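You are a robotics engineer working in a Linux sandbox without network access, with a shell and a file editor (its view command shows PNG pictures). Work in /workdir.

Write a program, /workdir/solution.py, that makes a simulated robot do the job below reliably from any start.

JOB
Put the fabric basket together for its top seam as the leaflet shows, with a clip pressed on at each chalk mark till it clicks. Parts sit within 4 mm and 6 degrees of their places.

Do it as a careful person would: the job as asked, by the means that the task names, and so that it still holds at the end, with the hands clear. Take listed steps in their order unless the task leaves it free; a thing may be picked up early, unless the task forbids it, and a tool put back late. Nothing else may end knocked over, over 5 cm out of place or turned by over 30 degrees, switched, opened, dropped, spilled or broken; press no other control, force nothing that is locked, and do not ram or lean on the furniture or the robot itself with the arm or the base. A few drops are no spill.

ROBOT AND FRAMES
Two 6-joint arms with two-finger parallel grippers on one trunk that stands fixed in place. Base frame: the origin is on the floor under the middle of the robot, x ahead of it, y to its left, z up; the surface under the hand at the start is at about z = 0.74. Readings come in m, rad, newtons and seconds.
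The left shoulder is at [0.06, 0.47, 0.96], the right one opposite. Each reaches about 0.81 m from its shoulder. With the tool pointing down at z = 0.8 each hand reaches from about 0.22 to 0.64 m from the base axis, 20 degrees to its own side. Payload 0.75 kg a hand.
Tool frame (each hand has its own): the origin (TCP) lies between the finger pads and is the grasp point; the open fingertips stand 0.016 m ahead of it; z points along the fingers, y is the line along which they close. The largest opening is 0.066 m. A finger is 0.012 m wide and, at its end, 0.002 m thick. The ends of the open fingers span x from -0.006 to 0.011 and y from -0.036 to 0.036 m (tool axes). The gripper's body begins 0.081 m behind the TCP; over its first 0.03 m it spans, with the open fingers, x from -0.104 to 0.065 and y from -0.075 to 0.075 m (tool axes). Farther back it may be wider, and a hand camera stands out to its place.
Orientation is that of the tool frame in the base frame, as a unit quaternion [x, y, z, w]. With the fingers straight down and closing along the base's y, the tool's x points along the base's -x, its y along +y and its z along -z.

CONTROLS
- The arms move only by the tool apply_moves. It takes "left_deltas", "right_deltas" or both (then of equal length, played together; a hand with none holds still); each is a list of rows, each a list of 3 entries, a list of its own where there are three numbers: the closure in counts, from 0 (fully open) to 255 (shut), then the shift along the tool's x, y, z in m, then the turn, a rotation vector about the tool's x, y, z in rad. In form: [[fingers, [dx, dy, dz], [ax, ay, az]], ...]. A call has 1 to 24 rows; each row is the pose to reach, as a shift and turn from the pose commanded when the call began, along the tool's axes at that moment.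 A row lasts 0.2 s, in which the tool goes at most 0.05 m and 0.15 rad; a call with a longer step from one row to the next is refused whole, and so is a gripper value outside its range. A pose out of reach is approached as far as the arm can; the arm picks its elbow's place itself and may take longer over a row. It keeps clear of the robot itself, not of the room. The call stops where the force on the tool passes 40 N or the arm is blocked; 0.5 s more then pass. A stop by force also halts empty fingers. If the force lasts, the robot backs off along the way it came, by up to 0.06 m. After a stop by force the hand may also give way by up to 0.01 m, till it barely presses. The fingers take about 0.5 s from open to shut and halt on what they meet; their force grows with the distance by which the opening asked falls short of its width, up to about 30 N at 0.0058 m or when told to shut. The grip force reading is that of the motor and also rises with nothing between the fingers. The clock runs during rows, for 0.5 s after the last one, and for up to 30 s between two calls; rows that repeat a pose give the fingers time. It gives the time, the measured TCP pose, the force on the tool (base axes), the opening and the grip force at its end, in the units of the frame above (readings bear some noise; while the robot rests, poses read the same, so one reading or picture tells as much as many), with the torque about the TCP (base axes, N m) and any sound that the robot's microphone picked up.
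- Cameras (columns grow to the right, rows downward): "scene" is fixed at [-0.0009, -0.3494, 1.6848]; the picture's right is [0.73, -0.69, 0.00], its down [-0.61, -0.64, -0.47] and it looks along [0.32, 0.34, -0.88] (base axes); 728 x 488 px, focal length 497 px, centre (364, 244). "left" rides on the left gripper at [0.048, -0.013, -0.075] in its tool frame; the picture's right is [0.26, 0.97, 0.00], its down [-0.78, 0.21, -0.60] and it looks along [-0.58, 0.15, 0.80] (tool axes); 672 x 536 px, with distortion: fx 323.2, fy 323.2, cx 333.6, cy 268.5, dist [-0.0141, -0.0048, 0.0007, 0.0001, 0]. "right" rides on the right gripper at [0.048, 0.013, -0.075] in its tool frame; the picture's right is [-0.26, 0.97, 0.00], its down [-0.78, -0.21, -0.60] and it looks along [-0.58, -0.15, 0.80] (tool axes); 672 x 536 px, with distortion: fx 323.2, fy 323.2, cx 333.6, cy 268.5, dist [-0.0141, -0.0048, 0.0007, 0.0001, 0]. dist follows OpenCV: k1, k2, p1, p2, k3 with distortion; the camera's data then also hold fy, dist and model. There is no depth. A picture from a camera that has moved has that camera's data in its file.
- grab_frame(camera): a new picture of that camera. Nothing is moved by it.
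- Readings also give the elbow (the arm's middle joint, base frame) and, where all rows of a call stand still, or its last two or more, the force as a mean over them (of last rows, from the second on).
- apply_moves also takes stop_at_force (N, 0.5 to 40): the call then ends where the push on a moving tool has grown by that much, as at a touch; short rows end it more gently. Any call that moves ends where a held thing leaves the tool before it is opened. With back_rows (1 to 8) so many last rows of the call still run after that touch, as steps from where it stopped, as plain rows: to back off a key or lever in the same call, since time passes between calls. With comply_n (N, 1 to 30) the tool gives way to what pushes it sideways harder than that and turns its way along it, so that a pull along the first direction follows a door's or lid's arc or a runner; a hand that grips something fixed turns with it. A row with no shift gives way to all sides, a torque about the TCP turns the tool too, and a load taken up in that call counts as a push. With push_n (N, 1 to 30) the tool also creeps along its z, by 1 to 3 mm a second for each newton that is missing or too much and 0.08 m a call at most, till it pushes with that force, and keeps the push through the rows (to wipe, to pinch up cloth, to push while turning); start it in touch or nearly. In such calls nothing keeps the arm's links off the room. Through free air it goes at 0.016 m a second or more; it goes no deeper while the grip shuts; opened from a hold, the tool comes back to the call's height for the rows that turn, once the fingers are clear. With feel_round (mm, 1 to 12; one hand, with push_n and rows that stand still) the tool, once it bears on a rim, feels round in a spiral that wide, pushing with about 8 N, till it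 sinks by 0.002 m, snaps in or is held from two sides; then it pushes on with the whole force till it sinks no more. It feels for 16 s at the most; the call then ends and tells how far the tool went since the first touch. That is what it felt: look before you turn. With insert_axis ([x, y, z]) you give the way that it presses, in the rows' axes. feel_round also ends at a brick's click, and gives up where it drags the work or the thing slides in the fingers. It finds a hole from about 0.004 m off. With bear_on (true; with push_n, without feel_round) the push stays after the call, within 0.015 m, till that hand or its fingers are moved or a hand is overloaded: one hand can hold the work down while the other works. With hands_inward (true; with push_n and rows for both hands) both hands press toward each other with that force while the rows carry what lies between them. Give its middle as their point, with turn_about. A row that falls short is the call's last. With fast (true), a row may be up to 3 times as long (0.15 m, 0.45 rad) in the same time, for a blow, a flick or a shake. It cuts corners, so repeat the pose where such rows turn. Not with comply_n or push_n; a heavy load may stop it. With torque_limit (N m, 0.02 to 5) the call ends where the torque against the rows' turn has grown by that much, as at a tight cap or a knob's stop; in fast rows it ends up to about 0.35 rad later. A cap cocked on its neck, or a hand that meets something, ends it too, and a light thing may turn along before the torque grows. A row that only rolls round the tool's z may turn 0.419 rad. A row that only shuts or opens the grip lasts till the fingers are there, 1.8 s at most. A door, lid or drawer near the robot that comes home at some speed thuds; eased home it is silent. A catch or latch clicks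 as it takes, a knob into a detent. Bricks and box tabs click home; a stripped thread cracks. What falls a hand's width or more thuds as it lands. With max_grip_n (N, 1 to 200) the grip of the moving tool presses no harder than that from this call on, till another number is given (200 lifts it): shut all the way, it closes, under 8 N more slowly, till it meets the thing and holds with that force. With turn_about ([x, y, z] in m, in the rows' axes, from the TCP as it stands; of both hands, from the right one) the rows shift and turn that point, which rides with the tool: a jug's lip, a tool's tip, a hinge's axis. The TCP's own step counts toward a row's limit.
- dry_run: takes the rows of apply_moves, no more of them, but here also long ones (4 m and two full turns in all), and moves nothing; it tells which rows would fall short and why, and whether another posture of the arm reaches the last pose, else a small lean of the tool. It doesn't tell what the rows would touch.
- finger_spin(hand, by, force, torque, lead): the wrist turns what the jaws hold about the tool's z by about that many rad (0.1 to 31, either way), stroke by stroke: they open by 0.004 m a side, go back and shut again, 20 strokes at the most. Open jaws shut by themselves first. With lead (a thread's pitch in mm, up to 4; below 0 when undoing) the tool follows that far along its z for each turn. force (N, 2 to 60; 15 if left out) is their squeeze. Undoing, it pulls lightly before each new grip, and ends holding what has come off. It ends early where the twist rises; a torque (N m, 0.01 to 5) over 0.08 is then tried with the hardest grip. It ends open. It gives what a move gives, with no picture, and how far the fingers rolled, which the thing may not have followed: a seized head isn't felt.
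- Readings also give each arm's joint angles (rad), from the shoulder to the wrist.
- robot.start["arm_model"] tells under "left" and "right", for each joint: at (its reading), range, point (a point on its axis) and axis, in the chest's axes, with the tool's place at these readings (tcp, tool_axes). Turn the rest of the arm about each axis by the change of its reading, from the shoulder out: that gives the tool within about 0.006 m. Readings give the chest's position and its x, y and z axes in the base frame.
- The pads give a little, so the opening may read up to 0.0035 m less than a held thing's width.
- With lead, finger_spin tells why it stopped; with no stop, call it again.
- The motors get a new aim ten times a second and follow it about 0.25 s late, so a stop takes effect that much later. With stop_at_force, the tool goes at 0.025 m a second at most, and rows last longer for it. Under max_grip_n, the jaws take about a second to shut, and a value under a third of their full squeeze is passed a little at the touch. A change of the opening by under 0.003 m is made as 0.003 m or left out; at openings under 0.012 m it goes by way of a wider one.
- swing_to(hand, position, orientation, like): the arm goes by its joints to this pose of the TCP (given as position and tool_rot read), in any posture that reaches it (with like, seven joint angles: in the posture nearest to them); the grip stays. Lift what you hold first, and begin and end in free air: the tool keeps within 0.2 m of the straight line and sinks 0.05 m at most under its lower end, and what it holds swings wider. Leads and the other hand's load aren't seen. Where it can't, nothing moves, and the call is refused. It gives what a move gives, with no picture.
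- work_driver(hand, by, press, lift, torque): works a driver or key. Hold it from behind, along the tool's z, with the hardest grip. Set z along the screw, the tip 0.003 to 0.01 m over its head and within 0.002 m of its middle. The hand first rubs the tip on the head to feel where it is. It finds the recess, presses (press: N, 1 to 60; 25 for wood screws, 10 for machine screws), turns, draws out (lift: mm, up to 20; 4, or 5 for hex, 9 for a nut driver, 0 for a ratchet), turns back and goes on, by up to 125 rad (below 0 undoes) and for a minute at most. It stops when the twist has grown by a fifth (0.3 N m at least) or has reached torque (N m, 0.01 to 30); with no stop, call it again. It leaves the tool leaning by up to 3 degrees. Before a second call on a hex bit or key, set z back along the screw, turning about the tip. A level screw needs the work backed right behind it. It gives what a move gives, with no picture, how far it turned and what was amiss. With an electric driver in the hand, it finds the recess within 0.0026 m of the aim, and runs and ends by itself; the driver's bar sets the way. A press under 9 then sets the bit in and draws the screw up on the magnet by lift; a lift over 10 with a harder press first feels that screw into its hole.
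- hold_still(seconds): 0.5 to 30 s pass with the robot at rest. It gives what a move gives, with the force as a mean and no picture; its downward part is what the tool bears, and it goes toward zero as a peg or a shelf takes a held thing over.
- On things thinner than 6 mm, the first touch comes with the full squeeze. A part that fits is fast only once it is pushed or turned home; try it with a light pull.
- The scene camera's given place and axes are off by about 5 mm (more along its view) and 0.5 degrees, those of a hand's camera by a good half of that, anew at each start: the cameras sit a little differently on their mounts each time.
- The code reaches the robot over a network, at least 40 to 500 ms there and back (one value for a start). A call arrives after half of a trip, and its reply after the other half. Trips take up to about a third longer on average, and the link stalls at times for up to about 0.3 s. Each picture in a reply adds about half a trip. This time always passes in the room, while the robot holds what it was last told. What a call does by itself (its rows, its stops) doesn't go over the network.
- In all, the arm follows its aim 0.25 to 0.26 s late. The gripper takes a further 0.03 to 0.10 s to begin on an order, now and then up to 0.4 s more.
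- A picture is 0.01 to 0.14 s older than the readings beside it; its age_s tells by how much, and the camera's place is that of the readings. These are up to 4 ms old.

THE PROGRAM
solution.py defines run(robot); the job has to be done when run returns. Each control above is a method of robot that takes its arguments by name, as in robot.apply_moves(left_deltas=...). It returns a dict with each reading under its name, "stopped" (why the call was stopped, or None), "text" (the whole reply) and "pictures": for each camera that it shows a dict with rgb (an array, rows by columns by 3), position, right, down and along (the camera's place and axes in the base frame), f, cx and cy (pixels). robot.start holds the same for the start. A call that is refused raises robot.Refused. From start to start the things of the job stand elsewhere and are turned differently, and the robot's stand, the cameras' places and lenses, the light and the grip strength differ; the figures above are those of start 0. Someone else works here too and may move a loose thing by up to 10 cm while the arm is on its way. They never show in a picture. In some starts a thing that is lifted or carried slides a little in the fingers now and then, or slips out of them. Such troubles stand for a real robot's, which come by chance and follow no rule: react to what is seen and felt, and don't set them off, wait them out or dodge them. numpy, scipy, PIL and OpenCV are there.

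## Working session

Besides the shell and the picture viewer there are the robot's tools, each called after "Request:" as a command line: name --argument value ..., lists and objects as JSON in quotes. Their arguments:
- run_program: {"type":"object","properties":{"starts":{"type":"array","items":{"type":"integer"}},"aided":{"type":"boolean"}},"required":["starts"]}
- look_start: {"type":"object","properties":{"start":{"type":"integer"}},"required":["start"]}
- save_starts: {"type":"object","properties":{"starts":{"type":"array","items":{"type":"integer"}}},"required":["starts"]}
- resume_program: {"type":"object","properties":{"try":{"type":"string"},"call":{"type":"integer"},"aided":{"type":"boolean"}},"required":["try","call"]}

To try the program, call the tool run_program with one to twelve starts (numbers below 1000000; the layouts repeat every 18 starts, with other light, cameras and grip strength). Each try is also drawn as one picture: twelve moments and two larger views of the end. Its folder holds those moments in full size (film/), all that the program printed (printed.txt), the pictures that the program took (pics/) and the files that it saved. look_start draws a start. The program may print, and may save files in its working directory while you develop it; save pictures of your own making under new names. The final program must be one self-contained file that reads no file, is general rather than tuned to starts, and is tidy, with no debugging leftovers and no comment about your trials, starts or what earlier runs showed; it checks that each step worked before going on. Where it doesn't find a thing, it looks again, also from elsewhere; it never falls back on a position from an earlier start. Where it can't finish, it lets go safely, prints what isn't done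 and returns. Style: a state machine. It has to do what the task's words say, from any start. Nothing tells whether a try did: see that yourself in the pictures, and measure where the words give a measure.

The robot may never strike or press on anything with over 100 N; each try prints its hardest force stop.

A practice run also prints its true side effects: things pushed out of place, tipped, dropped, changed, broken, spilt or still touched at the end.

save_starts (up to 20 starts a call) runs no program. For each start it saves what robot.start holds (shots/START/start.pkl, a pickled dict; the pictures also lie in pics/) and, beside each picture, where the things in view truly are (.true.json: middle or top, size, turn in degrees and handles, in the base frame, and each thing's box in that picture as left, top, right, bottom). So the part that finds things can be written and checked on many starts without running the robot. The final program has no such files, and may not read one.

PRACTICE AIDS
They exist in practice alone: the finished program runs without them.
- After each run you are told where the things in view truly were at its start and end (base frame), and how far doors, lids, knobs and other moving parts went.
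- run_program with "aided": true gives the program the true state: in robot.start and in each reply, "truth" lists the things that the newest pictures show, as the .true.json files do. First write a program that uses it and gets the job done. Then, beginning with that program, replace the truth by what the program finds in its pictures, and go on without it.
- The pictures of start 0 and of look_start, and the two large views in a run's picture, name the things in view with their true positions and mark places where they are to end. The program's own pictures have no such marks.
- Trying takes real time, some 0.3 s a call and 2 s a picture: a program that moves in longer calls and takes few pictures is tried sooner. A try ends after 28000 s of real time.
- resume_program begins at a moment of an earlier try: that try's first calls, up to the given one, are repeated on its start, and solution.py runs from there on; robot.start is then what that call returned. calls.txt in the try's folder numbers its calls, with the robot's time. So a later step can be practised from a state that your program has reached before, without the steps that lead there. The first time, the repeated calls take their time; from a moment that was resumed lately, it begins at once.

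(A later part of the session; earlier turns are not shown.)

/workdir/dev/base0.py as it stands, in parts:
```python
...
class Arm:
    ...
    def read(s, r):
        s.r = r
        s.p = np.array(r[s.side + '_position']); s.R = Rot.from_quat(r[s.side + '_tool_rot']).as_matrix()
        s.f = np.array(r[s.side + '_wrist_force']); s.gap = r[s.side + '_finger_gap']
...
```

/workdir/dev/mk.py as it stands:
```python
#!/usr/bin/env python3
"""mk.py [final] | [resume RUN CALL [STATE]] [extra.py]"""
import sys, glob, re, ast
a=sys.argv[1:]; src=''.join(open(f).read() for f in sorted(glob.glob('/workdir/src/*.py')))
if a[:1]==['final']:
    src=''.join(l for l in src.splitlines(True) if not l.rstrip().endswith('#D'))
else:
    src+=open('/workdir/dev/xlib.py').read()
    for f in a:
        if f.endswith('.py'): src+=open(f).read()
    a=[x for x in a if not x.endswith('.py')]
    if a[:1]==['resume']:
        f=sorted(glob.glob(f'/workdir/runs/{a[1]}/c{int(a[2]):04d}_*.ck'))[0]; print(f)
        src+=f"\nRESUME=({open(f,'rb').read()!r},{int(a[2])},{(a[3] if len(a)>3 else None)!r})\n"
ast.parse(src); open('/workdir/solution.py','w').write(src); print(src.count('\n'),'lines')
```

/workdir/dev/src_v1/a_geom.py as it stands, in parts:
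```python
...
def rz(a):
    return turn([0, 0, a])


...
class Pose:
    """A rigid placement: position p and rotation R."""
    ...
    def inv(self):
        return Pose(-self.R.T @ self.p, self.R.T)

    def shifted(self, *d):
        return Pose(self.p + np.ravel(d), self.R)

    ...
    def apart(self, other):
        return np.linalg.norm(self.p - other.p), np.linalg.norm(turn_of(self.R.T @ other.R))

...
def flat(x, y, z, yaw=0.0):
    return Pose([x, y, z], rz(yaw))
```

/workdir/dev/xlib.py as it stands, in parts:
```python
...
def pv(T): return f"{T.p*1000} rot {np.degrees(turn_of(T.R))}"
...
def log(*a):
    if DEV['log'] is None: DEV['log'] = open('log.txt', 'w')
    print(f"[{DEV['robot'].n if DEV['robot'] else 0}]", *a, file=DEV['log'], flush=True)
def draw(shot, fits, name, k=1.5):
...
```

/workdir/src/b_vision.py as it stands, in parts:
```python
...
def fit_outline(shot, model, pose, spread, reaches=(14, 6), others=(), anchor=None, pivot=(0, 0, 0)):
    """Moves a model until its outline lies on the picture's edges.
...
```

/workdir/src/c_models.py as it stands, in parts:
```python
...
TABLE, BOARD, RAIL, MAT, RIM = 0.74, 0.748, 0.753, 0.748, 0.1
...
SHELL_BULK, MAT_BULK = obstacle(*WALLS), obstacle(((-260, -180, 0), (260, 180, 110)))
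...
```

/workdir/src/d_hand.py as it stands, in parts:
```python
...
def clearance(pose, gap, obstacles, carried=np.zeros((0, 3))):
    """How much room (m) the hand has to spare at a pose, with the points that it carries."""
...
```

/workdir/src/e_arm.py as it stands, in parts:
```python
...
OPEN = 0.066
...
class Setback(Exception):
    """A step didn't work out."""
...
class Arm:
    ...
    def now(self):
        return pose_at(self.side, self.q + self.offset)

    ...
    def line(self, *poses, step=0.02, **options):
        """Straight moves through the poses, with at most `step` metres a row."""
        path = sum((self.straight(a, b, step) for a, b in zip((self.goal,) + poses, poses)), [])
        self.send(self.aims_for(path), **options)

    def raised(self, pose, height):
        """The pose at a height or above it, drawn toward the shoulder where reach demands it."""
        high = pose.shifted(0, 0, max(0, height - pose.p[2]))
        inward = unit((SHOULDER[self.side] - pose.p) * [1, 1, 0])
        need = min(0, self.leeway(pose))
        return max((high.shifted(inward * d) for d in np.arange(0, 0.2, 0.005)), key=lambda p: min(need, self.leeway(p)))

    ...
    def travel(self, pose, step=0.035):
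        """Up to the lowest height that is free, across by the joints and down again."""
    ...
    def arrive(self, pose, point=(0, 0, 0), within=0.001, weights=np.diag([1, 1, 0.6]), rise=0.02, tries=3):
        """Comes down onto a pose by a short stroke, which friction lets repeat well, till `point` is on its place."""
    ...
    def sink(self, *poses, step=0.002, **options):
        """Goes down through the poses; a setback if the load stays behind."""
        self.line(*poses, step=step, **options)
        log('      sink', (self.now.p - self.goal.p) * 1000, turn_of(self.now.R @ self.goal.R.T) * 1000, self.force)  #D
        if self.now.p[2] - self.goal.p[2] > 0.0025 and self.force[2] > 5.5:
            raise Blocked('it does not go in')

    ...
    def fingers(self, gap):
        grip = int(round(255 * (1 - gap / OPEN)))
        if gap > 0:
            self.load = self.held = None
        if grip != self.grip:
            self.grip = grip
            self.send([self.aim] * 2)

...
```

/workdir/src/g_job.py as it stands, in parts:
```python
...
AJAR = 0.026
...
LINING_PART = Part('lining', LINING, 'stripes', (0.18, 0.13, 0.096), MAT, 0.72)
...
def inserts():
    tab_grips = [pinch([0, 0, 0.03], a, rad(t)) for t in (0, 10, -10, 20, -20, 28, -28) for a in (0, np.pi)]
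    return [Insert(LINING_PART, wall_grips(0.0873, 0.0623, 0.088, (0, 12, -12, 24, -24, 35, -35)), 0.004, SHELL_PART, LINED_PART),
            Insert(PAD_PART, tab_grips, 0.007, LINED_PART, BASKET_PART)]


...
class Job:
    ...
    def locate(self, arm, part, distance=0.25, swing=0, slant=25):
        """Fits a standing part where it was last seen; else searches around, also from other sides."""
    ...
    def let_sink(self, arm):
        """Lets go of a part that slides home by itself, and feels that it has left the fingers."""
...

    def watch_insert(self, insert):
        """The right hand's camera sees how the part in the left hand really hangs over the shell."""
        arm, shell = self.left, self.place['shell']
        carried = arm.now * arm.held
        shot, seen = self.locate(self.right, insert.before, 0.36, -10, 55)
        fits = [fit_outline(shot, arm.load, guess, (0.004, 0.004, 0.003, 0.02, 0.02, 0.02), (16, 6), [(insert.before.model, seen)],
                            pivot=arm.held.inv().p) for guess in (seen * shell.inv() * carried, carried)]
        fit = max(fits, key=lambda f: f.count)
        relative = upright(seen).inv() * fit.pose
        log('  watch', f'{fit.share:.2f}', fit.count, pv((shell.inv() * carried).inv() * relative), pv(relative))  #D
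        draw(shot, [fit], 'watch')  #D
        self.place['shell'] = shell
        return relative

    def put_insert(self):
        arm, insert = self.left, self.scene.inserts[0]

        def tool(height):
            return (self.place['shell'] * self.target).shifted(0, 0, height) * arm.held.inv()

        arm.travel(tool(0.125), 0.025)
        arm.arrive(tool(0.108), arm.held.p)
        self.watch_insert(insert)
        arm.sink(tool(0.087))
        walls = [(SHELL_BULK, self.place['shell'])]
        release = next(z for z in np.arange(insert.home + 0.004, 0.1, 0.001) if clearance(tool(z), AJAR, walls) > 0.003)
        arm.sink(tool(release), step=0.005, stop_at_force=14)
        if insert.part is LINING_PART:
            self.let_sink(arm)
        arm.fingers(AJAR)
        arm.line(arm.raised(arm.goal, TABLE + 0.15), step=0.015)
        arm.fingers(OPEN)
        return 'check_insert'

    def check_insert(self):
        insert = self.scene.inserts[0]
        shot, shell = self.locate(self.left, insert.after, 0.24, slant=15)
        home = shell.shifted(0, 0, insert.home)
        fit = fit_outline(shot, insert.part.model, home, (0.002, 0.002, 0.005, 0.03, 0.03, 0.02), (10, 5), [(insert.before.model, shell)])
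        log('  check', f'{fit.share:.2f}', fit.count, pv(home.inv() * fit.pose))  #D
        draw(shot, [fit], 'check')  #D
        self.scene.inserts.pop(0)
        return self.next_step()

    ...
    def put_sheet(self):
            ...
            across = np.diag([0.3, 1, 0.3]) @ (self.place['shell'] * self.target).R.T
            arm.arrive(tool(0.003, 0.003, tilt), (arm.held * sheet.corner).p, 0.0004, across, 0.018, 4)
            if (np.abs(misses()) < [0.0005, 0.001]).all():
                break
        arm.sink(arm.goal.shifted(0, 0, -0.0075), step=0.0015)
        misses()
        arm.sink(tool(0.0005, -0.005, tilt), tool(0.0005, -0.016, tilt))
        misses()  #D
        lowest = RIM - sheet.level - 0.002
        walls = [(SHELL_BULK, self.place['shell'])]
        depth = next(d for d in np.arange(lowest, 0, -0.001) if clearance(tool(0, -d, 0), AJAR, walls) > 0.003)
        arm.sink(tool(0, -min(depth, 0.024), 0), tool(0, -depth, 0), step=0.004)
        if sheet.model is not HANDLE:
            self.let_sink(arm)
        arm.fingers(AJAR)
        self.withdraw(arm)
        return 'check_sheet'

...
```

View /workdir/start0/pics/000_scene.png

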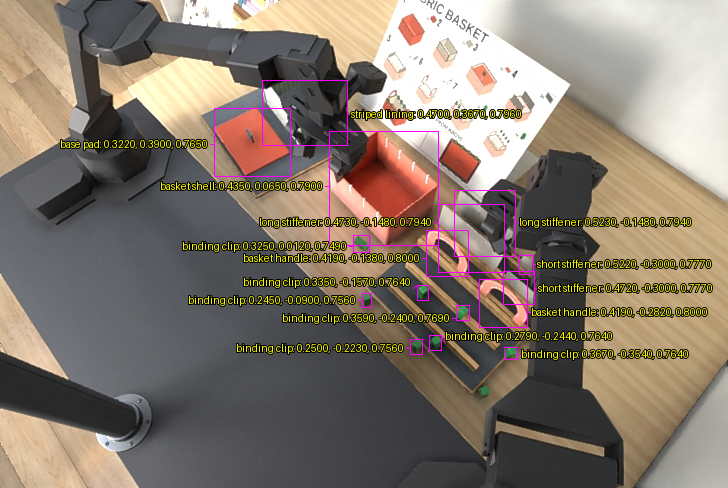

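```bash
cd /workdir && python3 dev/mk.py
```

```text
1787 lines
```

Request:
run_program --starts '[0,1,4]' --aided true

```text
start 0: the program ran to its end; ended at 142 s after 77 calls; force stops 0; side effects: basket lining is still touched; basket shell is still touched; picture: runs/019_start0/film.png
truly, at the start (base frame, m): basket shell middle [0.435, 0.065, 0.79], turned -92.0 degrees; striped lining middle [0.47, 0.367, 0.796], turned -99.0 degrees; base pad middle [0.322, 0.39, 0.765], turned -99.0 degrees; long stiffener middle [0.523, -0.148, 0.794], turned -90.0 degrees; short stiffener middle [0.522, -0.3, 0.777], turned -90.0 degrees; basket handle middle [0.419, -0.138, 0.8], turned -90.0 degrees; long stiffener middle [0.473, -0.148, 0.794], turned -90.0 degrees; short stiffener middle [0.472, -0.3, 0.777], turned -90.0 degrees; basket handle middle [0.419, -0.282, 0.8], turned -90.0 degrees; binding clip middle [0.325, 0.012, 0.749], turned -173.0 degrees; binding clip middle [0.335, -0.157, 0.764], turned 87.0 degrees; binding clip middle [0.359, -0.24, 0.769], turned -90.0 degrees; binding clip middle [0.367, -0.354, 0.764], turned 47.0 degrees; binding clip middle [0.245, -0.09, 0.756], turned -21.0 degrees; binding clip middle [0.25, -0.223, 0.756], turned 94.0 degrees; binding clip middle [0.279, -0.244, 0.764], turned -5.0 degrees
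truly, at the end (base frame, m): basket shell middle [0.438, 0.068, 0.79], turned -92.0 degrees; striped lining middle [0.438, 0.068, 0.807], turned -92.0 degrees; base pad middle [0.322, 0.39, 0.765], turned -99.0 degrees; long stiffener middle [0.523, -0.148, 0.794], turned -90.0 degrees; short stiffener middle [0.522, -0.3, 0.777], turned -90.0 degrees; basket handle middle [0.419, -0.138, 0.8], turned -90.0 degrees; long stiffener middle [0.473, -0.148, 0.794], turned -90.0 degrees; short stiffener middle [0.472, -0.3, 0.777], turned -90.0 degrees; basket handle middle [0.419, -0.282, 0.8], turned -90.0 degrees; binding clip middle [0.325, 0.012, 0.749], turned -173.0 degrees; binding clip middle [0.335, -0.157, 0.764], turned 87.0 degrees; binding clip middle [0.359, -0.24, 0.769], turned -90.0 degrees; binding clip middle [0.245, -0.09, 0.756], turned -21.0 degrees; binding clip middle [0.25, -0.223, 0.756], turned 94.0 degrees; binding clip middle [0.279, -0.244, 0.764], turned -5.0 degrees; binding clip middle [0.277, -0.366, 0.756], turned -25.0 degrees
Setback in put_insert: it does not go in
Setback in put_insert: it does not go in
Setback in put_insert: stopped in row 16 (left hand): the force on the tool changed by as much as was asked; the commanded pose now lies on the row's line, as far along as the tool got
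Setback in put_insert: stopped in row 16 (left hand): the force on the tool changed by as much as was asked; the commanded pose now lies on the row's line, as far along as the tool got
Not done: lining, pad, long stiffener, long stiffener, short stiffener, short stiffener, handle, handle, clip, clip, clip, clip, clip, clip, clip, clip

start 1: the program ran to its end; ended at 192 s after 89 calls; force stops 0; side effects: basket lining is still touched; basket shell is still touched; picture: runs/019_start1/film.png
truly, at the start (base frame, m): basket shell middle [0.415, 0.081, 0.79], turned -77.0 degrees; striped lining middle [0.517, 0.458, 0.796], turned 120.0 degrees; base pad middle [0.334, 0.374, 0.765], turned -89.0 degrees; long stiffener middle [0.523, -0.148, 0.794], turned -90.0 degrees; short stiffener middle [0.522, -0.3, 0.777], turned -90.0 degrees; basket handle middle [0.419, -0.138, 0.8], turned -90.0 degrees; long stiffener middle [0.473, -0.148, 0.794], turned -90.0 degrees; short stiffener middle [0.472, -0.3, 0.777], turned -90.0 degrees; basket handle middle [0.419, -0.282, 0.8], turned -90.0 degrees; binding clip middle [0.391, -0.085, 0.764], turned 34.0 degrees; binding clip middle [0.359, -0.18, 0.769], turned -90.0 degrees; binding clip middle [0.359, -0.24, 0.769], turned -90.0 degrees; binding clip middle [0.386, -0.314, 0.764], turned 15.0 degrees; binding clip middle [0.338, -0.126, 0.764], turned -26.0 degrees; binding clip middle [0.317, -0.21, 0.764], turned -76.0 degrees; binding clip middle [0.299, -0.24, 0.769], turned -90.0 degrees
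truly, at the end (base frame, m): basket shell middle [0.414, 0.085, 0.872], turned -77.0 degrees; striped lining middle [0.415, 0.085, 0.889], turned -77.0 degrees; base pad middle [0.334, 0.374, 0.765], turned -89.0 degrees; long stiffener middle [0.523, -0.148, 0.794], turned -90.0 degrees; short stiffener middle [0.522, -0.3, 0.777], turned -90.0 degrees; basket handle middle [0.419, -0.138, 0.8], turned -90.0 degrees; long stiffener middle [0.473, -0.148, 0.794], turned -90.0 degrees; short stiffener middle [0.472, -0.3, 0.777], turned -90.0 degrees; basket handle middle [0.419, -0.282, 0.8], turned -90.0 degrees; binding clip middle [0.391, -0.085, 0.764], turned 34.0 degrees; binding clip middle [0.359, -0.18, 0.769], turned -90.0 degrees; binding clip middle [0.359, -0.24, 0.769], turned -90.0 degrees; binding clip middle [0.386, -0.314, 0.764], turned 15.0 degrees; binding clip middle [0.338, -0.126, 0.764], turned -26.0 degrees; binding clip middle [0.317, -0.21, 0.764], turned -76.0 degrees; binding clip middle [0.299, -0.24, 0.769], turned -90.0 degrees
Setback in put_insert: stopped in row 16 (left hand): the force on the tool changed by as much as was asked; the commanded pose now lies on the row's line, as far along as the tool got
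Setback in put_insert: stopped in row 16 (left hand): the force on the tool changed by as much as was asked; the commanded pose now lies on the row's line, as far along as the tool got
Setback in put_insert: stopped in row 16 (left hand): the force on the tool changed by as much as was asked; the commanded pose now lies on the row's line, as far along as the tool got
Setback in put_insert: the shell is not found
Not done: lining, pad, long stiffener, long stiffener, short stiffener, short stiffener, handle, handle, clip, clip, clip, clip, clip, clip, clip, clip

start 4: the program ran to its end; ended at 145 s after 68 calls; force stops 0; side effects: basket lining is still touched; basket shell is still touched; picture: runs/019_start4/film.png
truly, at the start (base frame, m): basket shell middle [0.496, 0.075, 0.79], turned -76.0 degrees; striped lining middle [0.571, 0.364, 0.796], turned -93.0 degrees; base pad middle [0.422, 0.372, 0.765], turned -93.0 degrees; long stiffener middle [0.623, -0.148, 0.794], turned -90.0 degrees; short stiffener middle [0.622, -0.3, 0.777], turned -90.0 degrees; basket handle middle [0.519, -0.138, 0.8], turned -90.0 degrees; long stiffener middle [0.573, -0.148, 0.794], turned -90.0 degrees; short stiffener middle [0.572, -0.3, 0.777], turned -90.0 degrees; basket handle middle [0.519, -0.282, 0.8], turned -90.0 degrees; binding clip middle [0.46, -0.078, 0.764], turned -126.0 degrees; binding clip middle [0.459, -0.18, 0.769], turned -90.0 degrees; binding clip middle [0.459, -0.24, 0.769], turned -90.0 degrees; binding clip middle [0.439, -0.27, 0.764], turned -6.0 degrees; binding clip middle [0.333, -0.074, 0.756], turned -166.0 degrees; binding clip middle [0.419, -0.15, 0.764], turned 92.0 degrees; binding clip middle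 [0.376, -0.198, 0.764], turned -93.0 degrees
truly, at the end (base frame, m): basket shell middle [0.473, 0.144, 0.882], turned -155.0 degrees; striped lining middle [0.473, 0.143, 0.901], turned -155.0 degrees; base pad middle [0.422, 0.372, 0.765], turned -93.0 degrees; long stiffener middle [0.623, -0.148, 0.794], turned -90.0 degrees; basket handle middle [0.519, -0.138, 0.8], turned -90.0 degrees; long stiffener middle [0.573, -0.148, 0.794], turned -90.0 degrees; basket handle middle [0.519, -0.282, 0.8], turned -90.0 degrees; binding clip middle [0.459, -0.18, 0.769], turned -90.0 degrees; binding clip middle [0.459, -0.24, 0.769], turned -90.0 degrees; binding clip middle [0.439, -0.27, 0.764], turned -6.0 degrees; binding clip middle [0.333, -0.074, 0.756], turned -166.0 degrees; binding clip middle [0.419, -0.15, 0.764], turned 92.0 degrees; binding clip middle [0.376, -0.198, 0.764], turned -93.0 degrees; binding clip middle [0.382, -0.271, 0.764], turned -58.0 degrees; basket leaflet middle [0.781, 0.069, 0.873], turned -90.0 degrees; basket parts board middle [0.507, -0.21, 0.756], turned -90.0 degrees
Setback in put_insert: stopped in row 16 (left hand): the force on the tool changed by as much as was asked; the commanded pose now lies on the row's line, as far along as the tool got
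Setback in put_insert: the shell is not found
Setback in put_insert: out of reach
Setback in put_insert: out of reach
Not done: lining, pad, long stiffener, long stiffener, short stiffener, short stiffener, handle, handle, clip, clip, clip, clip, clip, clip, clip, clip
```

```bash
cd /workdir; cat runs/019_start0/log.txt | cut -c1-200
```

```text
[0] STATE survey t=0
[2]   locate rack 0 0.45 104 [ 289.59 -187.01  765.77] yaw -3.0 lean [-1.86 -1.44]
[4]   locate rack 1 0.76 238 [ 408.   -201.81  745.91] yaw -2.7 lean [ 0.7  -1.87]
[6]   locate rack 2 0.71 206 [ 405.63 -204.03  744.51] yaw -2.9 lean [ 0.68 -1.73]
[6]   learn [ 410.41 -215.12  740.04] yaw -2.4 lean [ 0.07 -0.06] [ 0.    0.38  0.27 -1.79 -0.16  0.02]
[8]   locate rack 0 0.76 231 [ 412.05 -215.55  739.16] yaw -2.5 lean [ 0.11 -0.26]
[8]   learn [ 409.74 -217.36  739.52] yaw -2.1 lean [ 0.06 -0.1 ] [ 0.   -0.05  0.68 -1.96 -0.11 -0.28]
[11]   locate rack 0 0.77 232 [ 404.77 -215.13  739.11] yaw -2.1 lean [ 0.36 -0.04]
[11]   learn [ 404.84 -216.47  740.04] yaw -0.6 lean [0.39 0.  ] [-0.01 -0.54  1.29 -1.98 -0.18 -1.81]
[13]   locate rack 0 0.88 234 [ 403.   -218.31  740.7 ] yaw -0.6 lean [0.09 0.25]
[13]   learn [ 402.78 -219.11  740.44] yaw -0.8 lean [0.12 0.22] [ 0.   -0.61  1.4  -2.02 -0.19 -1.6 ]
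[16]   locate shell 0 0.97 230 [440.09  74.45 733.85] yaw 86.3 lean [-0.47 -1.65]
[16]   learn [436.25  63.75 739.98] yaw 86.6 lean [-0.05 -0.06] [ 0.   -0.44 -0.34 -1.36 -0.16 -0.09]
[18]   locate shell 0 0.97 230 [436.97  66.87 741.36] yaw 86.6 lean [-0.11 -0.5 ]
[18]   learn [436.81  64.82 740.4 ] yaw 86.7 lean [-0.09 -0.21] [ 0.01 -0.42 -0.23 -1.55 -0.51 -0.2 ]
[20]   locate shell 0 0.95 232 [433.64  61.53 742.2 ] yaw 86.9 lean [0.46 0.28]
[20]   learn [436.45  61.69 740.32] yaw 87.4 lean [0.28 0.14] [ 0.   -0.07 -0.49 -1.33 -0.63 -0.73]
[22]   locate shell 0 0.89 211 [439.26  63.22 741.42] yaw 87.5 lean [-0.42 -0.15]
[22]   learn [439.43  62.66 739.95] yaw 87.5 lean [-0.46 -0.07] [-0.01  0.08 -0.36 -1.27 -0.98 -0.86]
[22] STATE take_insert t=41
[24]   locate lining 0 0.95 155 [475.01 362.19 748.33] yaw 80.9 lean [-0.45  0.05]
[27]   before 0.78 35 [0.69 0.2  0.8 ] rot [-0.03  0.02  0.07]
[28]       stroke [2.2  4.61 2.88] [ 18.36 -10.79  -2.28]
[29]       stroke [0.34 0.12 1.27] [1.37 0.69 4.  ]
[30]       stroke [-0.26 -0.97 -0.84] [1.5  0.71 0.02]
[31]   grasp [87.3  0.  88. ] rot [127.28 127.28   0.  ] [-0.15 -1.25  0.37] rot [ 0.14 -0.08 -0.  ] 0.002
[32] STATE put_insert t=58
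[34]       stroke [-4.37 -2.17 -1.84] [-4.44 11.32 -8.2 ]
[35]       stroke [-0.52 -2.4   0.92] [-6.64  5.51  3.53]
[36]       stroke [-0.23  1.53 -0.79] [ 1.15 -2.88 -6.28]
[38]   locate shell 0 0.91 129 [435.98  56.15 740.89] yaw 87.0 lean [-0.77 -0.2 ]
[38]   watch 0.94 147 [ 4.38 -0.84 -3.1 ] rot [ 0.05 -0.24  0.34] [  2.86  -1.11 106.21] rot [ 0.21 -0.16  0.7 ]
[39]       sink [ 0.63 -1.2  12.73] [-19.5  -14.93  -2.57] [ 0.8 -1.6 19.1]
[39] SETBACK in put_insert: it does not go in
[39] STATE recover t=75
[41] STATE put_insert t=78
[43]       stroke [ 0.67 -0.52 -0.37] [ 1.06 -4.62  3.63]
[45]   locate shell 0 0.92 138 [436.11  55.   740.81] yaw 86.8 lean [-0.71 -0.09]
[45]   watch 0.93 142 [ 4.79 -0.17 -3.22] rot [ 0.56 -0.13  0.48] [  5.28   0.51 105.39] rot [ 0.82 -0.06  0.27]
[46]       sink [ 0.29 -2.11 12.59] [-13.47 -13.04  -6.72] [-0.5 -2.1 19. ]
[46] SETBACK in put_insert: it does not go in
[46] STATE recover t=86
[48] STATE put_insert t=88
[50]       stroke [ 0.76  0.46 -0.18] [ 5.16 -0.82 -0.55]
[52]   locate shell 0 0.88 130 [436.95  55.02 740.96] yaw 86.7 lean [-0.75 -0.13]
[52]   watch 0.92 146 [ 4.87  0.6  -2.81] rot [ 0.4  -0.22  0.62] [  4.36   1.34 105.46] rot [0.44 0.08 0.65]
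[53]       sink [ 0.65 -0.51  0.81] [-5.09 -3.34 -0.23] [0.7 0.3 2.6]
[54]    ## stopped in row 16 (left hand): the force on the tool changed by as much as was asked; the commanded pose now lies on the row's line, as far along as the tool got None
[54] SETBACK in put_insert: stopped in row 16 (left hand): the force on the tool changed by as much as was asked; the commanded pose now lies on the row's line, as far along as the tool got
[54] STATE recover t=100
[56] STATE put_insert t=103
[58]       stroke [ 0.88 -0.96  0.95] [-0.78  1.3  -0.59]
[59]       stroke [-1.11 -0.52  0.09] [-4.8  -0.6  -0.26]
[60]       stroke [-0.52  0.06  0.64] [-2.81 -0.66 -0.37]
[62]   locate shell 0 0.89 70 [540.02  76.88 738.42] yaw -2.8 lean [-0.12 -0.55]
[64]   locate shell 1 0.69 65 [486.83  83.92 739.47] yaw 86.8 lean [-0.42 -0.32]
[66]   locate shell 2 0.81 66 [495.72  42.36 738.54] yaw 86.9 lean [-0.42 -0.63]
[68]   locate shell 3 0.73 44 [513.63  43.29 743.29] yaw 86.4 lean [ 0.18 -0.02]
[71]   locate shell 4 0.89 89 [390.4  132.59 747.14] yaw 176.4 lean [-0.    0.01]
[73]   locate shell 5 0.98 85 [428.42  84.51 753.81] yaw 176.8 lean [ 0.44 -0.36]
[75]   locate shell 6 0.86 66 [424.82 119.49 740.05] yaw 176.0 lean [-0.21 -0.01]
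[75]   watch 0.73 123 [-19.72  58.37  -5.47] rot [ -0.21  -0.19 -88.39] [-19.76  57.85 101.46] rot [ -0.05  -0.29 -88.37]
[76]       sink [ 0.65  0.78 -0.24] [3.07 2.45 1.65] [ 0.8 -1.2  1.2]
[77]    ## stopped in row 16 (left hand): the force on the tool changed by as much as was asked; the commanded pose now lies on the row's line, as far along as the tool got None
[77] SETBACK in put_insert: stopped in row 16 (left hand): the force on the tool changed by as much as was asked; the commanded pose now lies on the row's line, as far along as the tool got
[77] STATE give_up t=142
```

```bash
cd /workdir && cat runs/019_start1/log.txt | cut -c1-200 | head -70; cat runs/019_start4/log.txt | cut -c1-200 | sed -n 18,50p
```

```text
[0] STATE survey t=0
[2]   locate rack 0 0.38 102 [ 300.33 -195.05  761.49] yaw 3.3 lean [-5.07 -0.71]
[4]   locate rack 1 0.70 195 [ 413.15 -202.53  745.31] yaw 3.2 lean [-1.73 -0.07]
[6]   locate rack 2 0.69 190 [ 411.14 -201.46  744.92] yaw 3.3 lean [-1.74 -0.17]
[6]   learn [ 399.69 -202.87  739.96] yaw 3.0 lean [-0.09  0.01] [ 0.    0.23  0.34  0.85  0.88 -0.01]
[8]   locate rack 0 0.67 176 [ 398.54 -207.    738.76] yaw 3.1 lean [-0.59 -0.15]
[8]   learn [ 397.43 -208.64  739.59] yaw 0.8 lean [-0.09 -0.16] [ 0.   -0.25  0.76  1.03  1.19  2.26]
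[10]   locate rack 0 0.66 214 [ 399.22 -207.54  738.55] yaw 0.7 lean [-0.24  0.13]
[10]   learn [ 396.32 -209.25  739.5 ] yaw -0.0 lean [-0.13  0.14] [-0.   -0.71  1.28  1.1   1.14  2.95]
[12]   locate rack 0 0.84 213 [ 393.61 -209.82  740.91] yaw 0.3 lean [ 0.52 -0.19]
[12]   learn [ 393.35 -210.62  740.62] yaw 0.5 lean [0.52 0.04] [-0.02 -0.72  1.27  1.06  1.32  2.72]
[15]   locate shell 0 0.94 162 [400.51  77.97 740.51] yaw -75.4 lean [3.14 1.97]
[17]   locate shell 1 1.00 233 [401.83  79.64 740.36] yaw -75.0 lean [2.84 1.75]
[17]   learn [422.25  90.32 740.07] yaw -75.9 lean [0.15 0.01] [-0.    0.36  0.05  3.27 -0.77  0.08]
[19]   locate shell 0 0.99 245 [422.3   90.26 739.58] yaw -76.1 lean [ 0.35 -0.03]
[19]   learn [423.19  91.11 739.81] yaw -75.8 lean [ 0.18 -0.07] [ 0.    0.27  0.21  3.43 -0.91 -0.18]
[21]   locate shell 0 0.98 236 [423.32  90.65 740.38] yaw -75.7 lean [0.39 0.13]
[21]   learn [424.02  91.18 740.06] yaw -75.7 lean [0.27 0.07] [-0.    0.26  0.28  3.55 -1.   -0.16]
[23]   locate shell 0 0.92 163 [423.89  91.9  739.89] yaw -75.9 lean [-0.21 -0.03]
[23]   learn [424.33  91.11 739.96] yaw -76.0 lean [-0.19 -0.1 ] [ 0.    0.44 -0.03  3.49 -0.82 -0.  ]
[23] STATE take_insert t=46
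[25]   locate lining 0 0.88 183 [519.63 470.16 745.82] yaw -58.6 lean [-0.3  -0.25]
[27]   locate lining 1 0.91 144 [519.8  469.44 745.76] yaw -58.8 lean [-0.06 -0.45]
[30]   before 0.90 36 [-0.56 -0.78  1.19] rot [-0.04  0.04 -0.05]
[31]       stroke [2.66 3.18 2.61] [18.67 -8.11 -1.84]
[32]       stroke [0.91 0.97 0.46] [ 0.97 -4.42  2.11]
[33]       stroke [-0.78 -0.69 -0.2 ] [-0.68 -7.    1.57]
[34]   grasp [87.3  0.  88. ] rot [127.28 127.28   0.  ] [-0.9   0.58 -0.65] rot [-0.2   0.22 -0.11] 0.002
[35] STATE put_insert t=71
[38]       stroke [-2.71 -2.72 -1.82] [-5.17 17.65  0.6 ]
[39]       stroke [-2.02 -0.2  -0.58] [ 3.05 -3.6  -5.86]
[40]       stroke [-0.05 -0.45 -0.01] [-1.74  5.94  0.7 ]
[42]   locate shell 0 0.95 128 [403.24  80.79 740.52] yaw -76.5 lean [-0.82 -0.4 ]
[42]   watch 0.91 135 [ 1.74 -0.6  -3.81] rot [-0.83 -0.07  0.  ] [ -2.17   0.78 104.22] rot [  0.12  -1.85 179.96]
[43]       sink [-0.79  0.44 -0.45] [ 1.13 -7.1  -4.42] [ 0.2 -0.8  2.5]
[44]    ## stopped in row 16 (left hand): the force on the tool changed by as much as was asked; the commanded pose now lies on the row's line, as far along as the tool got None
[44] SETBACK in put_insert: stopped in row 16 (left hand): the force on the tool changed by as much as was asked; the commanded pose now lies on the row's line, as far along as the tool got
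[44] STATE recover t=100
[46] STATE put_insert t=103
[48]       stroke [ 2.78 -3.3   2.04] [-17.24 -17.96  -2.31]
[49]       stroke [ 1.27 -1.06  0.46] [0.48 4.09 0.98]
[50]       stroke [-0.17  0.14 -0.05] [-1.02  0.12 -5.57]
[52]   locate shell 0 0.73 77 [486.57 120.24 740.66] yaw -77.1 lean [-0.21  0.04]
[54]   locate shell 1 0.85 78 [480.45 104.7  738.92] yaw -77.1 lean [-0.09  0.02]
[54]   watch 0.50 64 [ 4.57 63.94 -4.56] rot [ 1.06 -0.86  1.2 ] [ -4.04 -63.83 103.51] rot [  -1.42   -1.62 -178.47]
[55]       sink [1.51 0.14 0.36] [2.44 0.99 2.27] [ 0.8 -0.2  0.9]
[56]    ## stopped in row 16 (left hand): the force on the tool changed by as much as was asked; the commanded pose now lies on the row's line, as far along as the tool got None
[56] SETBACK in put_insert: stopped in row 16 (left hand): the force on the tool changed by as much as was asked; the commanded pose now lies on the row's line, as far along as the tool got
[56] STATE recover t=124
[58] STATE put_insert t=128
[60]       stroke [ 0.13 -3.62  2.35] [-18.37  -5.95  -5.76]
[61]       stroke [ 2.35  0.49 -0.07] [-2.36 -8.23  3.95]
[62]       stroke [ 0.13 -1.35  0.27] [ 0.95  0.22 -7.22]
[64]   locate shell 0 0.72 76 [483.78 122.26 740.1 ] yaw -76.8 lean [-0.08  0.05]
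[66]   locate shell 1 0.82 77 [478.31 108.14 738.87] yaw -76.6 lean [-0.02 -0.25]
[66]   watch 0.42 55 [ 3.66 62.85 -5.14] rot [ 1.07 -0.84  0.89] [ -4.54 -62.67 102.41] rot [  -1.21   -1.68 -178.68]
[67]       sink [0.9  1.6  0.54] [ 3.11 -4.84 -2.07] [ 0.2 -0.3  2. ]
[68]    ## stopped in row 16 (left hand): the force on the tool changed by as much as was asked; the commanded pose now lies on the row's line, as far along as the tool got None
[68] SETBACK in put_insert: stopped in row 16 (left hand): the force on the tool changed by as much as was asked; the commanded pose now lies on the row's line, as far along as the tool got
[68] STATE recover t=149
[70] STATE put_insert t=152
[72]       stroke [ 1.81 -2.57  1.97] [-13.53 -13.4   -7.95]
[73]       stroke [-0.23 -0.23  0.4 ] [-1.25  2.01 -3.36]
[75]   locate shell 0 0.70 74 [480.46 121.27 740.43] yaw -77.0 lean [-0.14 -0.06]
[77]   locate shell 1 0.49 52 [414.29 161.05 740.09] yaw -167.0 lean [0.34 0.09]
[79]   locate shell 2 0.73 47 [509.92  61.74 741.7 ] yaw -77.1 lean [ 0.08 -0.  ]
[81]   locate shell 3 0.82 65 [488.66 102.42 739.61] yaw -76.7 lean [ 0.12 -0.57]
[83]   locate shell 4 0.64 77 [450.8  109.14 739.28] yaw -76.8 lean [-0.01 -0.51]
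[85]   locate shell 5 0.77 80 [404.62 181.54 739.11] yaw -164.4 lean [0.93 0.46]
[87]   locate shell 6 0.68 65 [400.19 111.21 740.  ] yaw -167.3 lean [-0.09  0.02]
[21]   locate shell 0 0.93 199 [490.36  70.65 739.77] yaw -76.4 lean [-0.2  -0.46]
[21]   learn [491.11  70.13 739.94] yaw -76.2 lean [-0.23 -0.39] [ 0.    0.08 -0.1  -1.99  0.2  -0.74]
[21] STATE take_insert t=46
[23]   locate lining 0 0.84 113 [571.63 356.78 748.4 ] yaw 86.0 lean [0.08 0.1 ]
[25]   locate lining 1 0.95 155 [569.9  355.71 748.  ] yaw 86.4 lean [-0.27  0.11]
[28]   before 0.74 34 [ 1.31 -0.03  0.34] rot [-0.01  0.03 -0.28]
[29]       stroke [2.61 4.1  3.97] [ 21.46 -14.09   1.8 ]
[30]       stroke [0.68 0.2  0.1 ] [ 0.01 -1.49 -3.99]
[31]   grasp [87.3  0.  88. ] rot [127.28 127.28   0.  ] [-1.35  0.19 -2.17] rot [-0.01 -0.31  0.12] 0.0021
[32] STATE put_insert t=66
[34]       stroke [-3.48 -2.53 -1.09] [-5.4   8.49 -9.71]
[35]       stroke [ 0.53 -0.09 -0.02] [-0.36  1.17  4.26]
[37]   locate shell 0 0.96 97 [496.37  72.18 741.1 ] yaw -76.3 lean [-0.88 -0.32]
[37]   watch 0.88 156 [ 3.56  0.27 -1.72] rot [ 0.24 -0.74  0.82] [ -3.78  -0.74 106.31] rot [  -1.17   -0.26 -179.42]
[38]       sink [ 0.87 -0.4   3.73] [-2.96 -5.82 -6.41] [ 0.8 -1.1  3.4]
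[39]    ## stopped in row 16 (left hand): the force on the tool changed by as much as was asked; the commanded pose now lies on the row's line, as far along as the tool got None
[39] SETBACK in put_insert: stopped in row 16 (left hand): the force on the tool changed by as much as was asked; the commanded pose now lies on the row's line, as far along as the tool got
[39] STATE recover t=87
[41] STATE put_insert t=91
[43]       stroke [ 3.67 -4.48  3.97] [-15.68 -22.73   0.4 ]
[44]       stroke [-0.62 -1.46 -0.18] [-6.56  2.42  2.48]
[45]       stroke [0.12 0.91 0.11] [-0.44  1.06  0.35]
[47]   locate shell 0 0.92 67 [600.55 105.68 738.62] yaw -76.1 lean [ 0.08 -0.53]
[49]   locate shell 1 0.80 43 [586.75 104.59 737.84] yaw -76.7 lean [-0.12 -0.06]
[51]   locate shell 2 0.75 44 [600.89 103.4  739.64] yaw -76.5 lean [ 0.   -0.06]
[53]   locate shell 3 0.76 45 [584.11 101.52 737.42] yaw -76.7 lean [-0.14 -0.08]
[55]   locate shell 4 0.21 26 [744.77 140.32 738.37] yaw -92.7 lean [-0.11  0.94]
[57]   locate shell 5 0.58 43 [682.94  69.3  738.57] yaw -77.1 lean [-0.07 -0.03]
[60]   locate shell 6 0.97 63 [525.63 103.19 740.68] yaw -165.8 lean [ 0.57 -0.43]
[62]   locate shell 7 0.82 65 [497.98 137.57 739.81] yaw -165.9 lean [ 0.63 -0.17]
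[62] SETBACK in put_insert: the shell is not found
[62] STATE recover t=130
[64] STATE put_insert t=134
```

```bash
cd /workdir && python3 - <<'E'
import re
f='src/g_job.py'; s=open(f).read()
a=s.index("    def watch_insert"); b=s.index("    def check_insert")
s=s[:a]+'''    def watch_insert(self, insert):
        """The right hand's camera sees how the part in the left hand really hangs over the shell."""
        arm, shell = self.left, self.place['shell']
        carried = arm.now * arm.held
        shot, seen = self.locate(self.right, insert.before, 0.36, -10, 55)
        fits = [fit_outline(shot, arm.load, guess, (0.005, 0.005, 0.004, 0.02, 0.02, 0.02), (16, 6), [(insert.before.model, seen)],
                            pivot=arm.held.inv().p) for guess in (seen * shell.inv() * carried, carried)]
        fit = max(fits, key=lambda f: f.count)
        relative = seen.inv() * fit.pose
        log('  watch', f'{fit.share:.2f}', fit.count, pv((shell.inv() * carried).inv() * relative), pv(self.target.inv() * relative))  #D
        draw(shot, [fit], 'watch')  #D
        if fit.share < 0.6:
            raise Setback(f'the {insert.name} does not hang in the hand as it should')
        yaw = carried.yaw - relative.yaw
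        self.place['shell'] = flat(*(carried.p - rz(yaw) @ relative.p)[:2], shell.p[2], yaw)
        arm.held = arm.now.inv() * self.place['shell'] * relative
        return self.target.inv() * relative

    def lowest(self, tool, heights):
        """The first of some heights at which the fingers, shut or ajar, stay clear of the basket's walls."""
        walls = [(SHELL_BULK, self.place['shell'])]
        return next(z for z in heights if all(clearance(tool(z), gap, walls) > 0.003 for gap in (0.003, AJAR)))

    def put_insert(self):
        arm, insert = self.left, self.scene.inserts[0]

        def tool(height):
            return (self.place['shell'] * self.target).shifted(0, 0, height) * arm.held.inv()

        arm.travel(tool(0.127), 0.025)
        for _ in range(4):
            arm.arrive(tool(0.11), arm.held.p)
            miss = self.watch_insert(insert)
            if np.abs(miss.p[:2]).max() < 0.0015 and miss.apart(Pose())[1] < 0.018:
                break
        arm.sink(tool(0.087))
        arm.sink(tool(self.lowest(tool, np.arange(insert.home + 0.002, 0.1, 0.001))), step=0.005, stop_at_force=14)
        if insert.part is LINING_PART:
            self.let_sink(arm)
        arm.fingers(AJAR)
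        arm.line(arm.raised(arm.goal, TABLE + 0.15), step=0.015)
        arm.fingers(OPEN)
        return 'check_insert'

'''+s[b:]
old=s[s.index("        lowest = RIM - sheet.level"):s.index("        arm.sink(tool(0, -min(depth")]
s=s.replace(old,"        depth = self.lowest(lambda d: tool(0, -d, 0), np.arange(RIM - sheet.level - 0.002, 0, -0.001))\n")
open(f,'w').write(s)
E
python3 dev/mk.py; python3 dev/mont.py -c 3 -s 0.5 runs/019_start0/d0038_watch.jpg runs/019_start1/d0042_watch.jpg runs/019_start4/d0037_watch.jpg
```

```text
1795 lines
```

View /workdir/v/a.png

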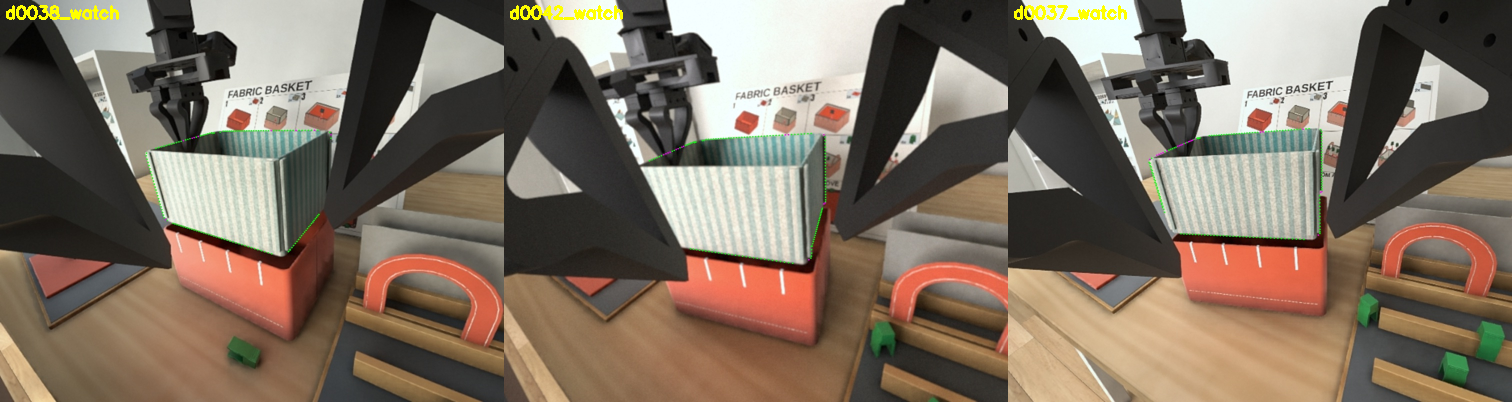

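Request:
run_program --starts '[0,1,4]' --aided true

```text
start 0: the program ran to its end; ended at 527 s after 307 calls; force stops 0; side effects: basket handle1 is still touched; picture: runs/020_start0/film.png
truly, at the start (base frame, m): basket shell middle [0.435, 0.065, 0.79], turned -92.0 degrees; striped lining middle [0.47, 0.367, 0.796], turned -99.0 degrees; base pad middle [0.322, 0.39, 0.765], turned -99.0 degrees; long stiffener middle [0.523, -0.148, 0.794], turned -90.0 degrees; short stiffener middle [0.522, -0.3, 0.777], turned -90.0 degrees; basket handle middle [0.419, -0.138, 0.8], turned -90.0 degrees; long stiffener middle [0.473, -0.148, 0.794], turned -90.0 degrees; short stiffener middle [0.472, -0.3, 0.777], turned -90.0 degrees; basket handle middle [0.419, -0.282, 0.8], turned -90.0 degrees; binding clip middle [0.325, 0.012, 0.749], turned -173.0 degrees; binding clip middle [0.335, -0.157, 0.764], turned 87.0 degrees; binding clip middle [0.359, -0.24, 0.769], turned -90.0 degrees; binding clip middle [0.367, -0.354, 0.764], turned 47.0 degrees; binding clip middle [0.245, -0.09, 0.756], turned -21.0 degrees; binding clip middle [0.25, -0.223, 0.756], turned 94.0 degrees; binding clip middle [0.279, -0.244, 0.764], turned -5.0 degrees
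truly, at the end (base frame, m): basket shell middle [0.462, -0.472, 0.79], turned -180.0 degrees; striped lining middle [0.461, -0.472, 0.792], turned -180.0 degrees; base pad middle [0.462, -0.473, 0.765], turned 180.0 degrees; long stiffener middle [0.462, -0.537, 0.79], turned -180.0 degrees; short stiffener middle [0.372, -0.472, 0.773], turned -90.0 degrees; basket handle middle [0.416, -0.138, 0.8], turned -91.0 degrees; long stiffener middle [0.462, -0.407, 0.79], turned 0.0 degrees; short stiffener middle [0.551, -0.472, 0.773], turned -90.0 degrees; basket handle middle [0.552, -0.469, 0.882], turned -91.0 degrees; binding clip middle [0.325, 0.012, 0.749], turned -173.0 degrees; binding clip middle [0.332, -0.157, 0.764], turned 87.0 degrees; binding clip middle [0.355, -0.24, 0.769], turned -91.0 degrees; binding clip middle [0.362, -0.354, 0.764], turned 46.0 degrees; binding clip middle [0.245, -0.09, 0.756], turned -21.0 degrees; binding clip middle [0.249, -0.223, 0.756], turned 93.0 degrees; binding clip middle [0.275, -0.243, 0.764], turned -6.0 degrees
Setback in put_sheet: it does not go in
Setback in put_sheet: it does not go in
Setback in put_sheet: it does not go in
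Setback in put_sheet: it does not go in
Not done: handle, handle, clip, clip, clip, clip, clip, clip, clip, clip

start 1: the program ran to its end; ended at 473 s after 231 calls; force stops 1, the hardest at 44 N; side effects: basket long0 is still touched; picture: runs/020_start1/film.png
truly, at the start (base frame, m): basket shell middle [0.415, 0.081, 0.79], turned -77.0 degrees; striped lining middle [0.517, 0.458, 0.796], turned 120.0 degrees; base pad middle [0.334, 0.374, 0.765], turned -89.0 degrees; long stiffener middle [0.523, -0.148, 0.794], turned -90.0 degrees; short stiffener middle [0.522, -0.3, 0.777], turned -90.0 degrees; basket handle middle [0.419, -0.138, 0.8], turned -90.0 degrees; long stiffener middle [0.473, -0.148, 0.794], turned -90.0 degrees; short stiffener middle [0.472, -0.3, 0.777], turned -90.0 degrees; basket handle middle [0.419, -0.282, 0.8], turned -90.0 degrees; binding clip middle [0.391, -0.085, 0.764], turned 34.0 degrees; binding clip middle [0.359, -0.18, 0.769], turned -90.0 degrees; binding clip middle [0.359, -0.24, 0.769], turned -90.0 degrees; binding clip middle [0.386, -0.314, 0.764], turned 15.0 degrees; binding clip middle [0.338, -0.126, 0.764], turned -26.0 degrees; binding clip middle [0.317, -0.21, 0.764], turned -76.0 degrees; binding clip middle [0.299, -0.24, 0.769], turned -90.0 degrees
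truly, at the end (base frame, m): basket shell middle [0.482, -0.475, 0.79], turned 0.0 degrees; striped lining middle [0.481, -0.475, 0.792], turned 0.0 degrees; base pad middle [0.481, -0.474, 0.765], turned 0.0 degrees; long stiffener middle [0.487, -0.54, 0.85], turned -180.0 degrees; short stiffener middle [0.522, -0.3, 0.777], turned -90.0 degrees; basket handle middle [0.419, -0.138, 0.8], turned -90.0 degrees; long stiffener middle [0.481, -0.41, 0.79], turned 0.0 degrees; short stiffener middle [0.472, -0.3, 0.777], turned -90.0 degrees; basket handle middle [0.419, -0.282, 0.8], turned -90.0 degrees; binding clip middle [0.391, -0.085, 0.764], turned 34.0 degrees; binding clip middle [0.359, -0.18, 0.769], turned -90.0 degrees; binding clip middle [0.359, -0.24, 0.769], turned -90.0 degrees; binding clip middle [0.386, -0.314, 0.764], turned 15.0 degrees; binding clip middle [0.338, -0.126, 0.764], turned -26.0 degrees; binding clip middle [0.317, -0.21, 0.764], turned -76.0 degrees; binding clip middle [0.299, -0.24, 0.769], turned -90.0 degrees
Setback in take_insert: the pad is no longer there
Setback in put_sheet: stopped in row 14 (right hand): the force on the tool passed its limit at 44 N (the readings are from after the stop); the commanded pose is now the measured one
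Setback in put_sheet: it does not go in
Setback in put_sheet: it does not go in
Setback in put_sheet: it does not go in
Not done: long stiffener, short stiffener, short stiffener, handle, handle, clip, clip, clip, clip, clip, clip, clip, clip

start 4: the program ran to its end; ended at 460 s after 219 calls; force stops 0; side effects: basket long0 is still touched; picture: runs/020_start4/film.png
truly, at the start (base frame, m): basket shell middle [0.496, 0.075, 0.79], turned -76.0 degrees; striped lining middle [0.571, 0.364, 0.796], turned -93.0 degrees; base pad middle [0.422, 0.372, 0.765], turned -93.0 degrees; long stiffener middle [0.623, -0.148, 0.794], turned -90.0 degrees; short stiffener middle [0.622, -0.3, 0.777], turned -90.0 degrees; basket handle middle [0.519, -0.138, 0.8], turned -90.0 degrees; long stiffener middle [0.573, -0.148, 0.794], turned -90.0 degrees; short stiffener middle [0.572, -0.3, 0.777], turned -90.0 degrees; basket handle middle [0.519, -0.282, 0.8], turned -90.0 degrees; binding clip middle [0.46, -0.078, 0.764], turned -126.0 degrees; binding clip middle [0.459, -0.18, 0.769], turned -90.0 degrees; binding clip middle [0.459, -0.24, 0.769], turned -90.0 degrees; binding clip middle [0.439, -0.27, 0.764], turned -6.0 degrees; binding clip middle [0.333, -0.074, 0.756], turned -166.0 degrees; binding clip middle [0.419, -0.15, 0.764], turned 92.0 degrees; binding clip middle [0.376, -0.198, 0.764], turned -93.0 degrees
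truly, at the end (base frame, m): basket shell middle [0.461, -0.472, 0.79], turned 180.0 degrees; striped lining middle [0.46, -0.472, 0.792], turned 0.0 degrees; base pad middle [0.46, -0.472, 0.765], turned 0.0 degrees; long stiffener middle [0.462, -0.537, 0.873], turned -180.0 degrees; short stiffener middle [0.622, -0.3, 0.777], turned -90.0 degrees; basket handle middle [0.519, -0.138, 0.8], turned -90.0 degrees; long stiffener middle [0.461, -0.407, 0.79], turned 0.0 degrees; short stiffener middle [0.572, -0.3, 0.777], turned -90.0 degrees; basket handle middle [0.519, -0.282, 0.8], turned -90.0 degrees; binding clip middle [0.46, -0.078, 0.764], turned -126.0 degrees; binding clip middle [0.459, -0.18, 0.769], turned -90.0 degrees; binding clip middle [0.459, -0.24, 0.769], turned -90.0 degrees; binding clip middle [0.439, -0.27, 0.764], turned -6.0 degrees; binding clip middle [0.333, -0.074, 0.756], turned -166.0 degrees; binding clip middle [0.419, -0.15, 0.764], turned 92.0 degrees; binding clip middle [0.376, -0.198, 0.764], turned -93.0 degrees
Setback in put_insert: it does not go in
Setback in put_sheet: it does not go in
Setback in put_sheet: out of reach
Setback in put_sheet: out of reach
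Setback in put_sheet: out of reach
Not done: long stiffener, short stiffener, short stiffener, handle, handle, clip, clip, clip, clip, clip, clip, clip, clip
```

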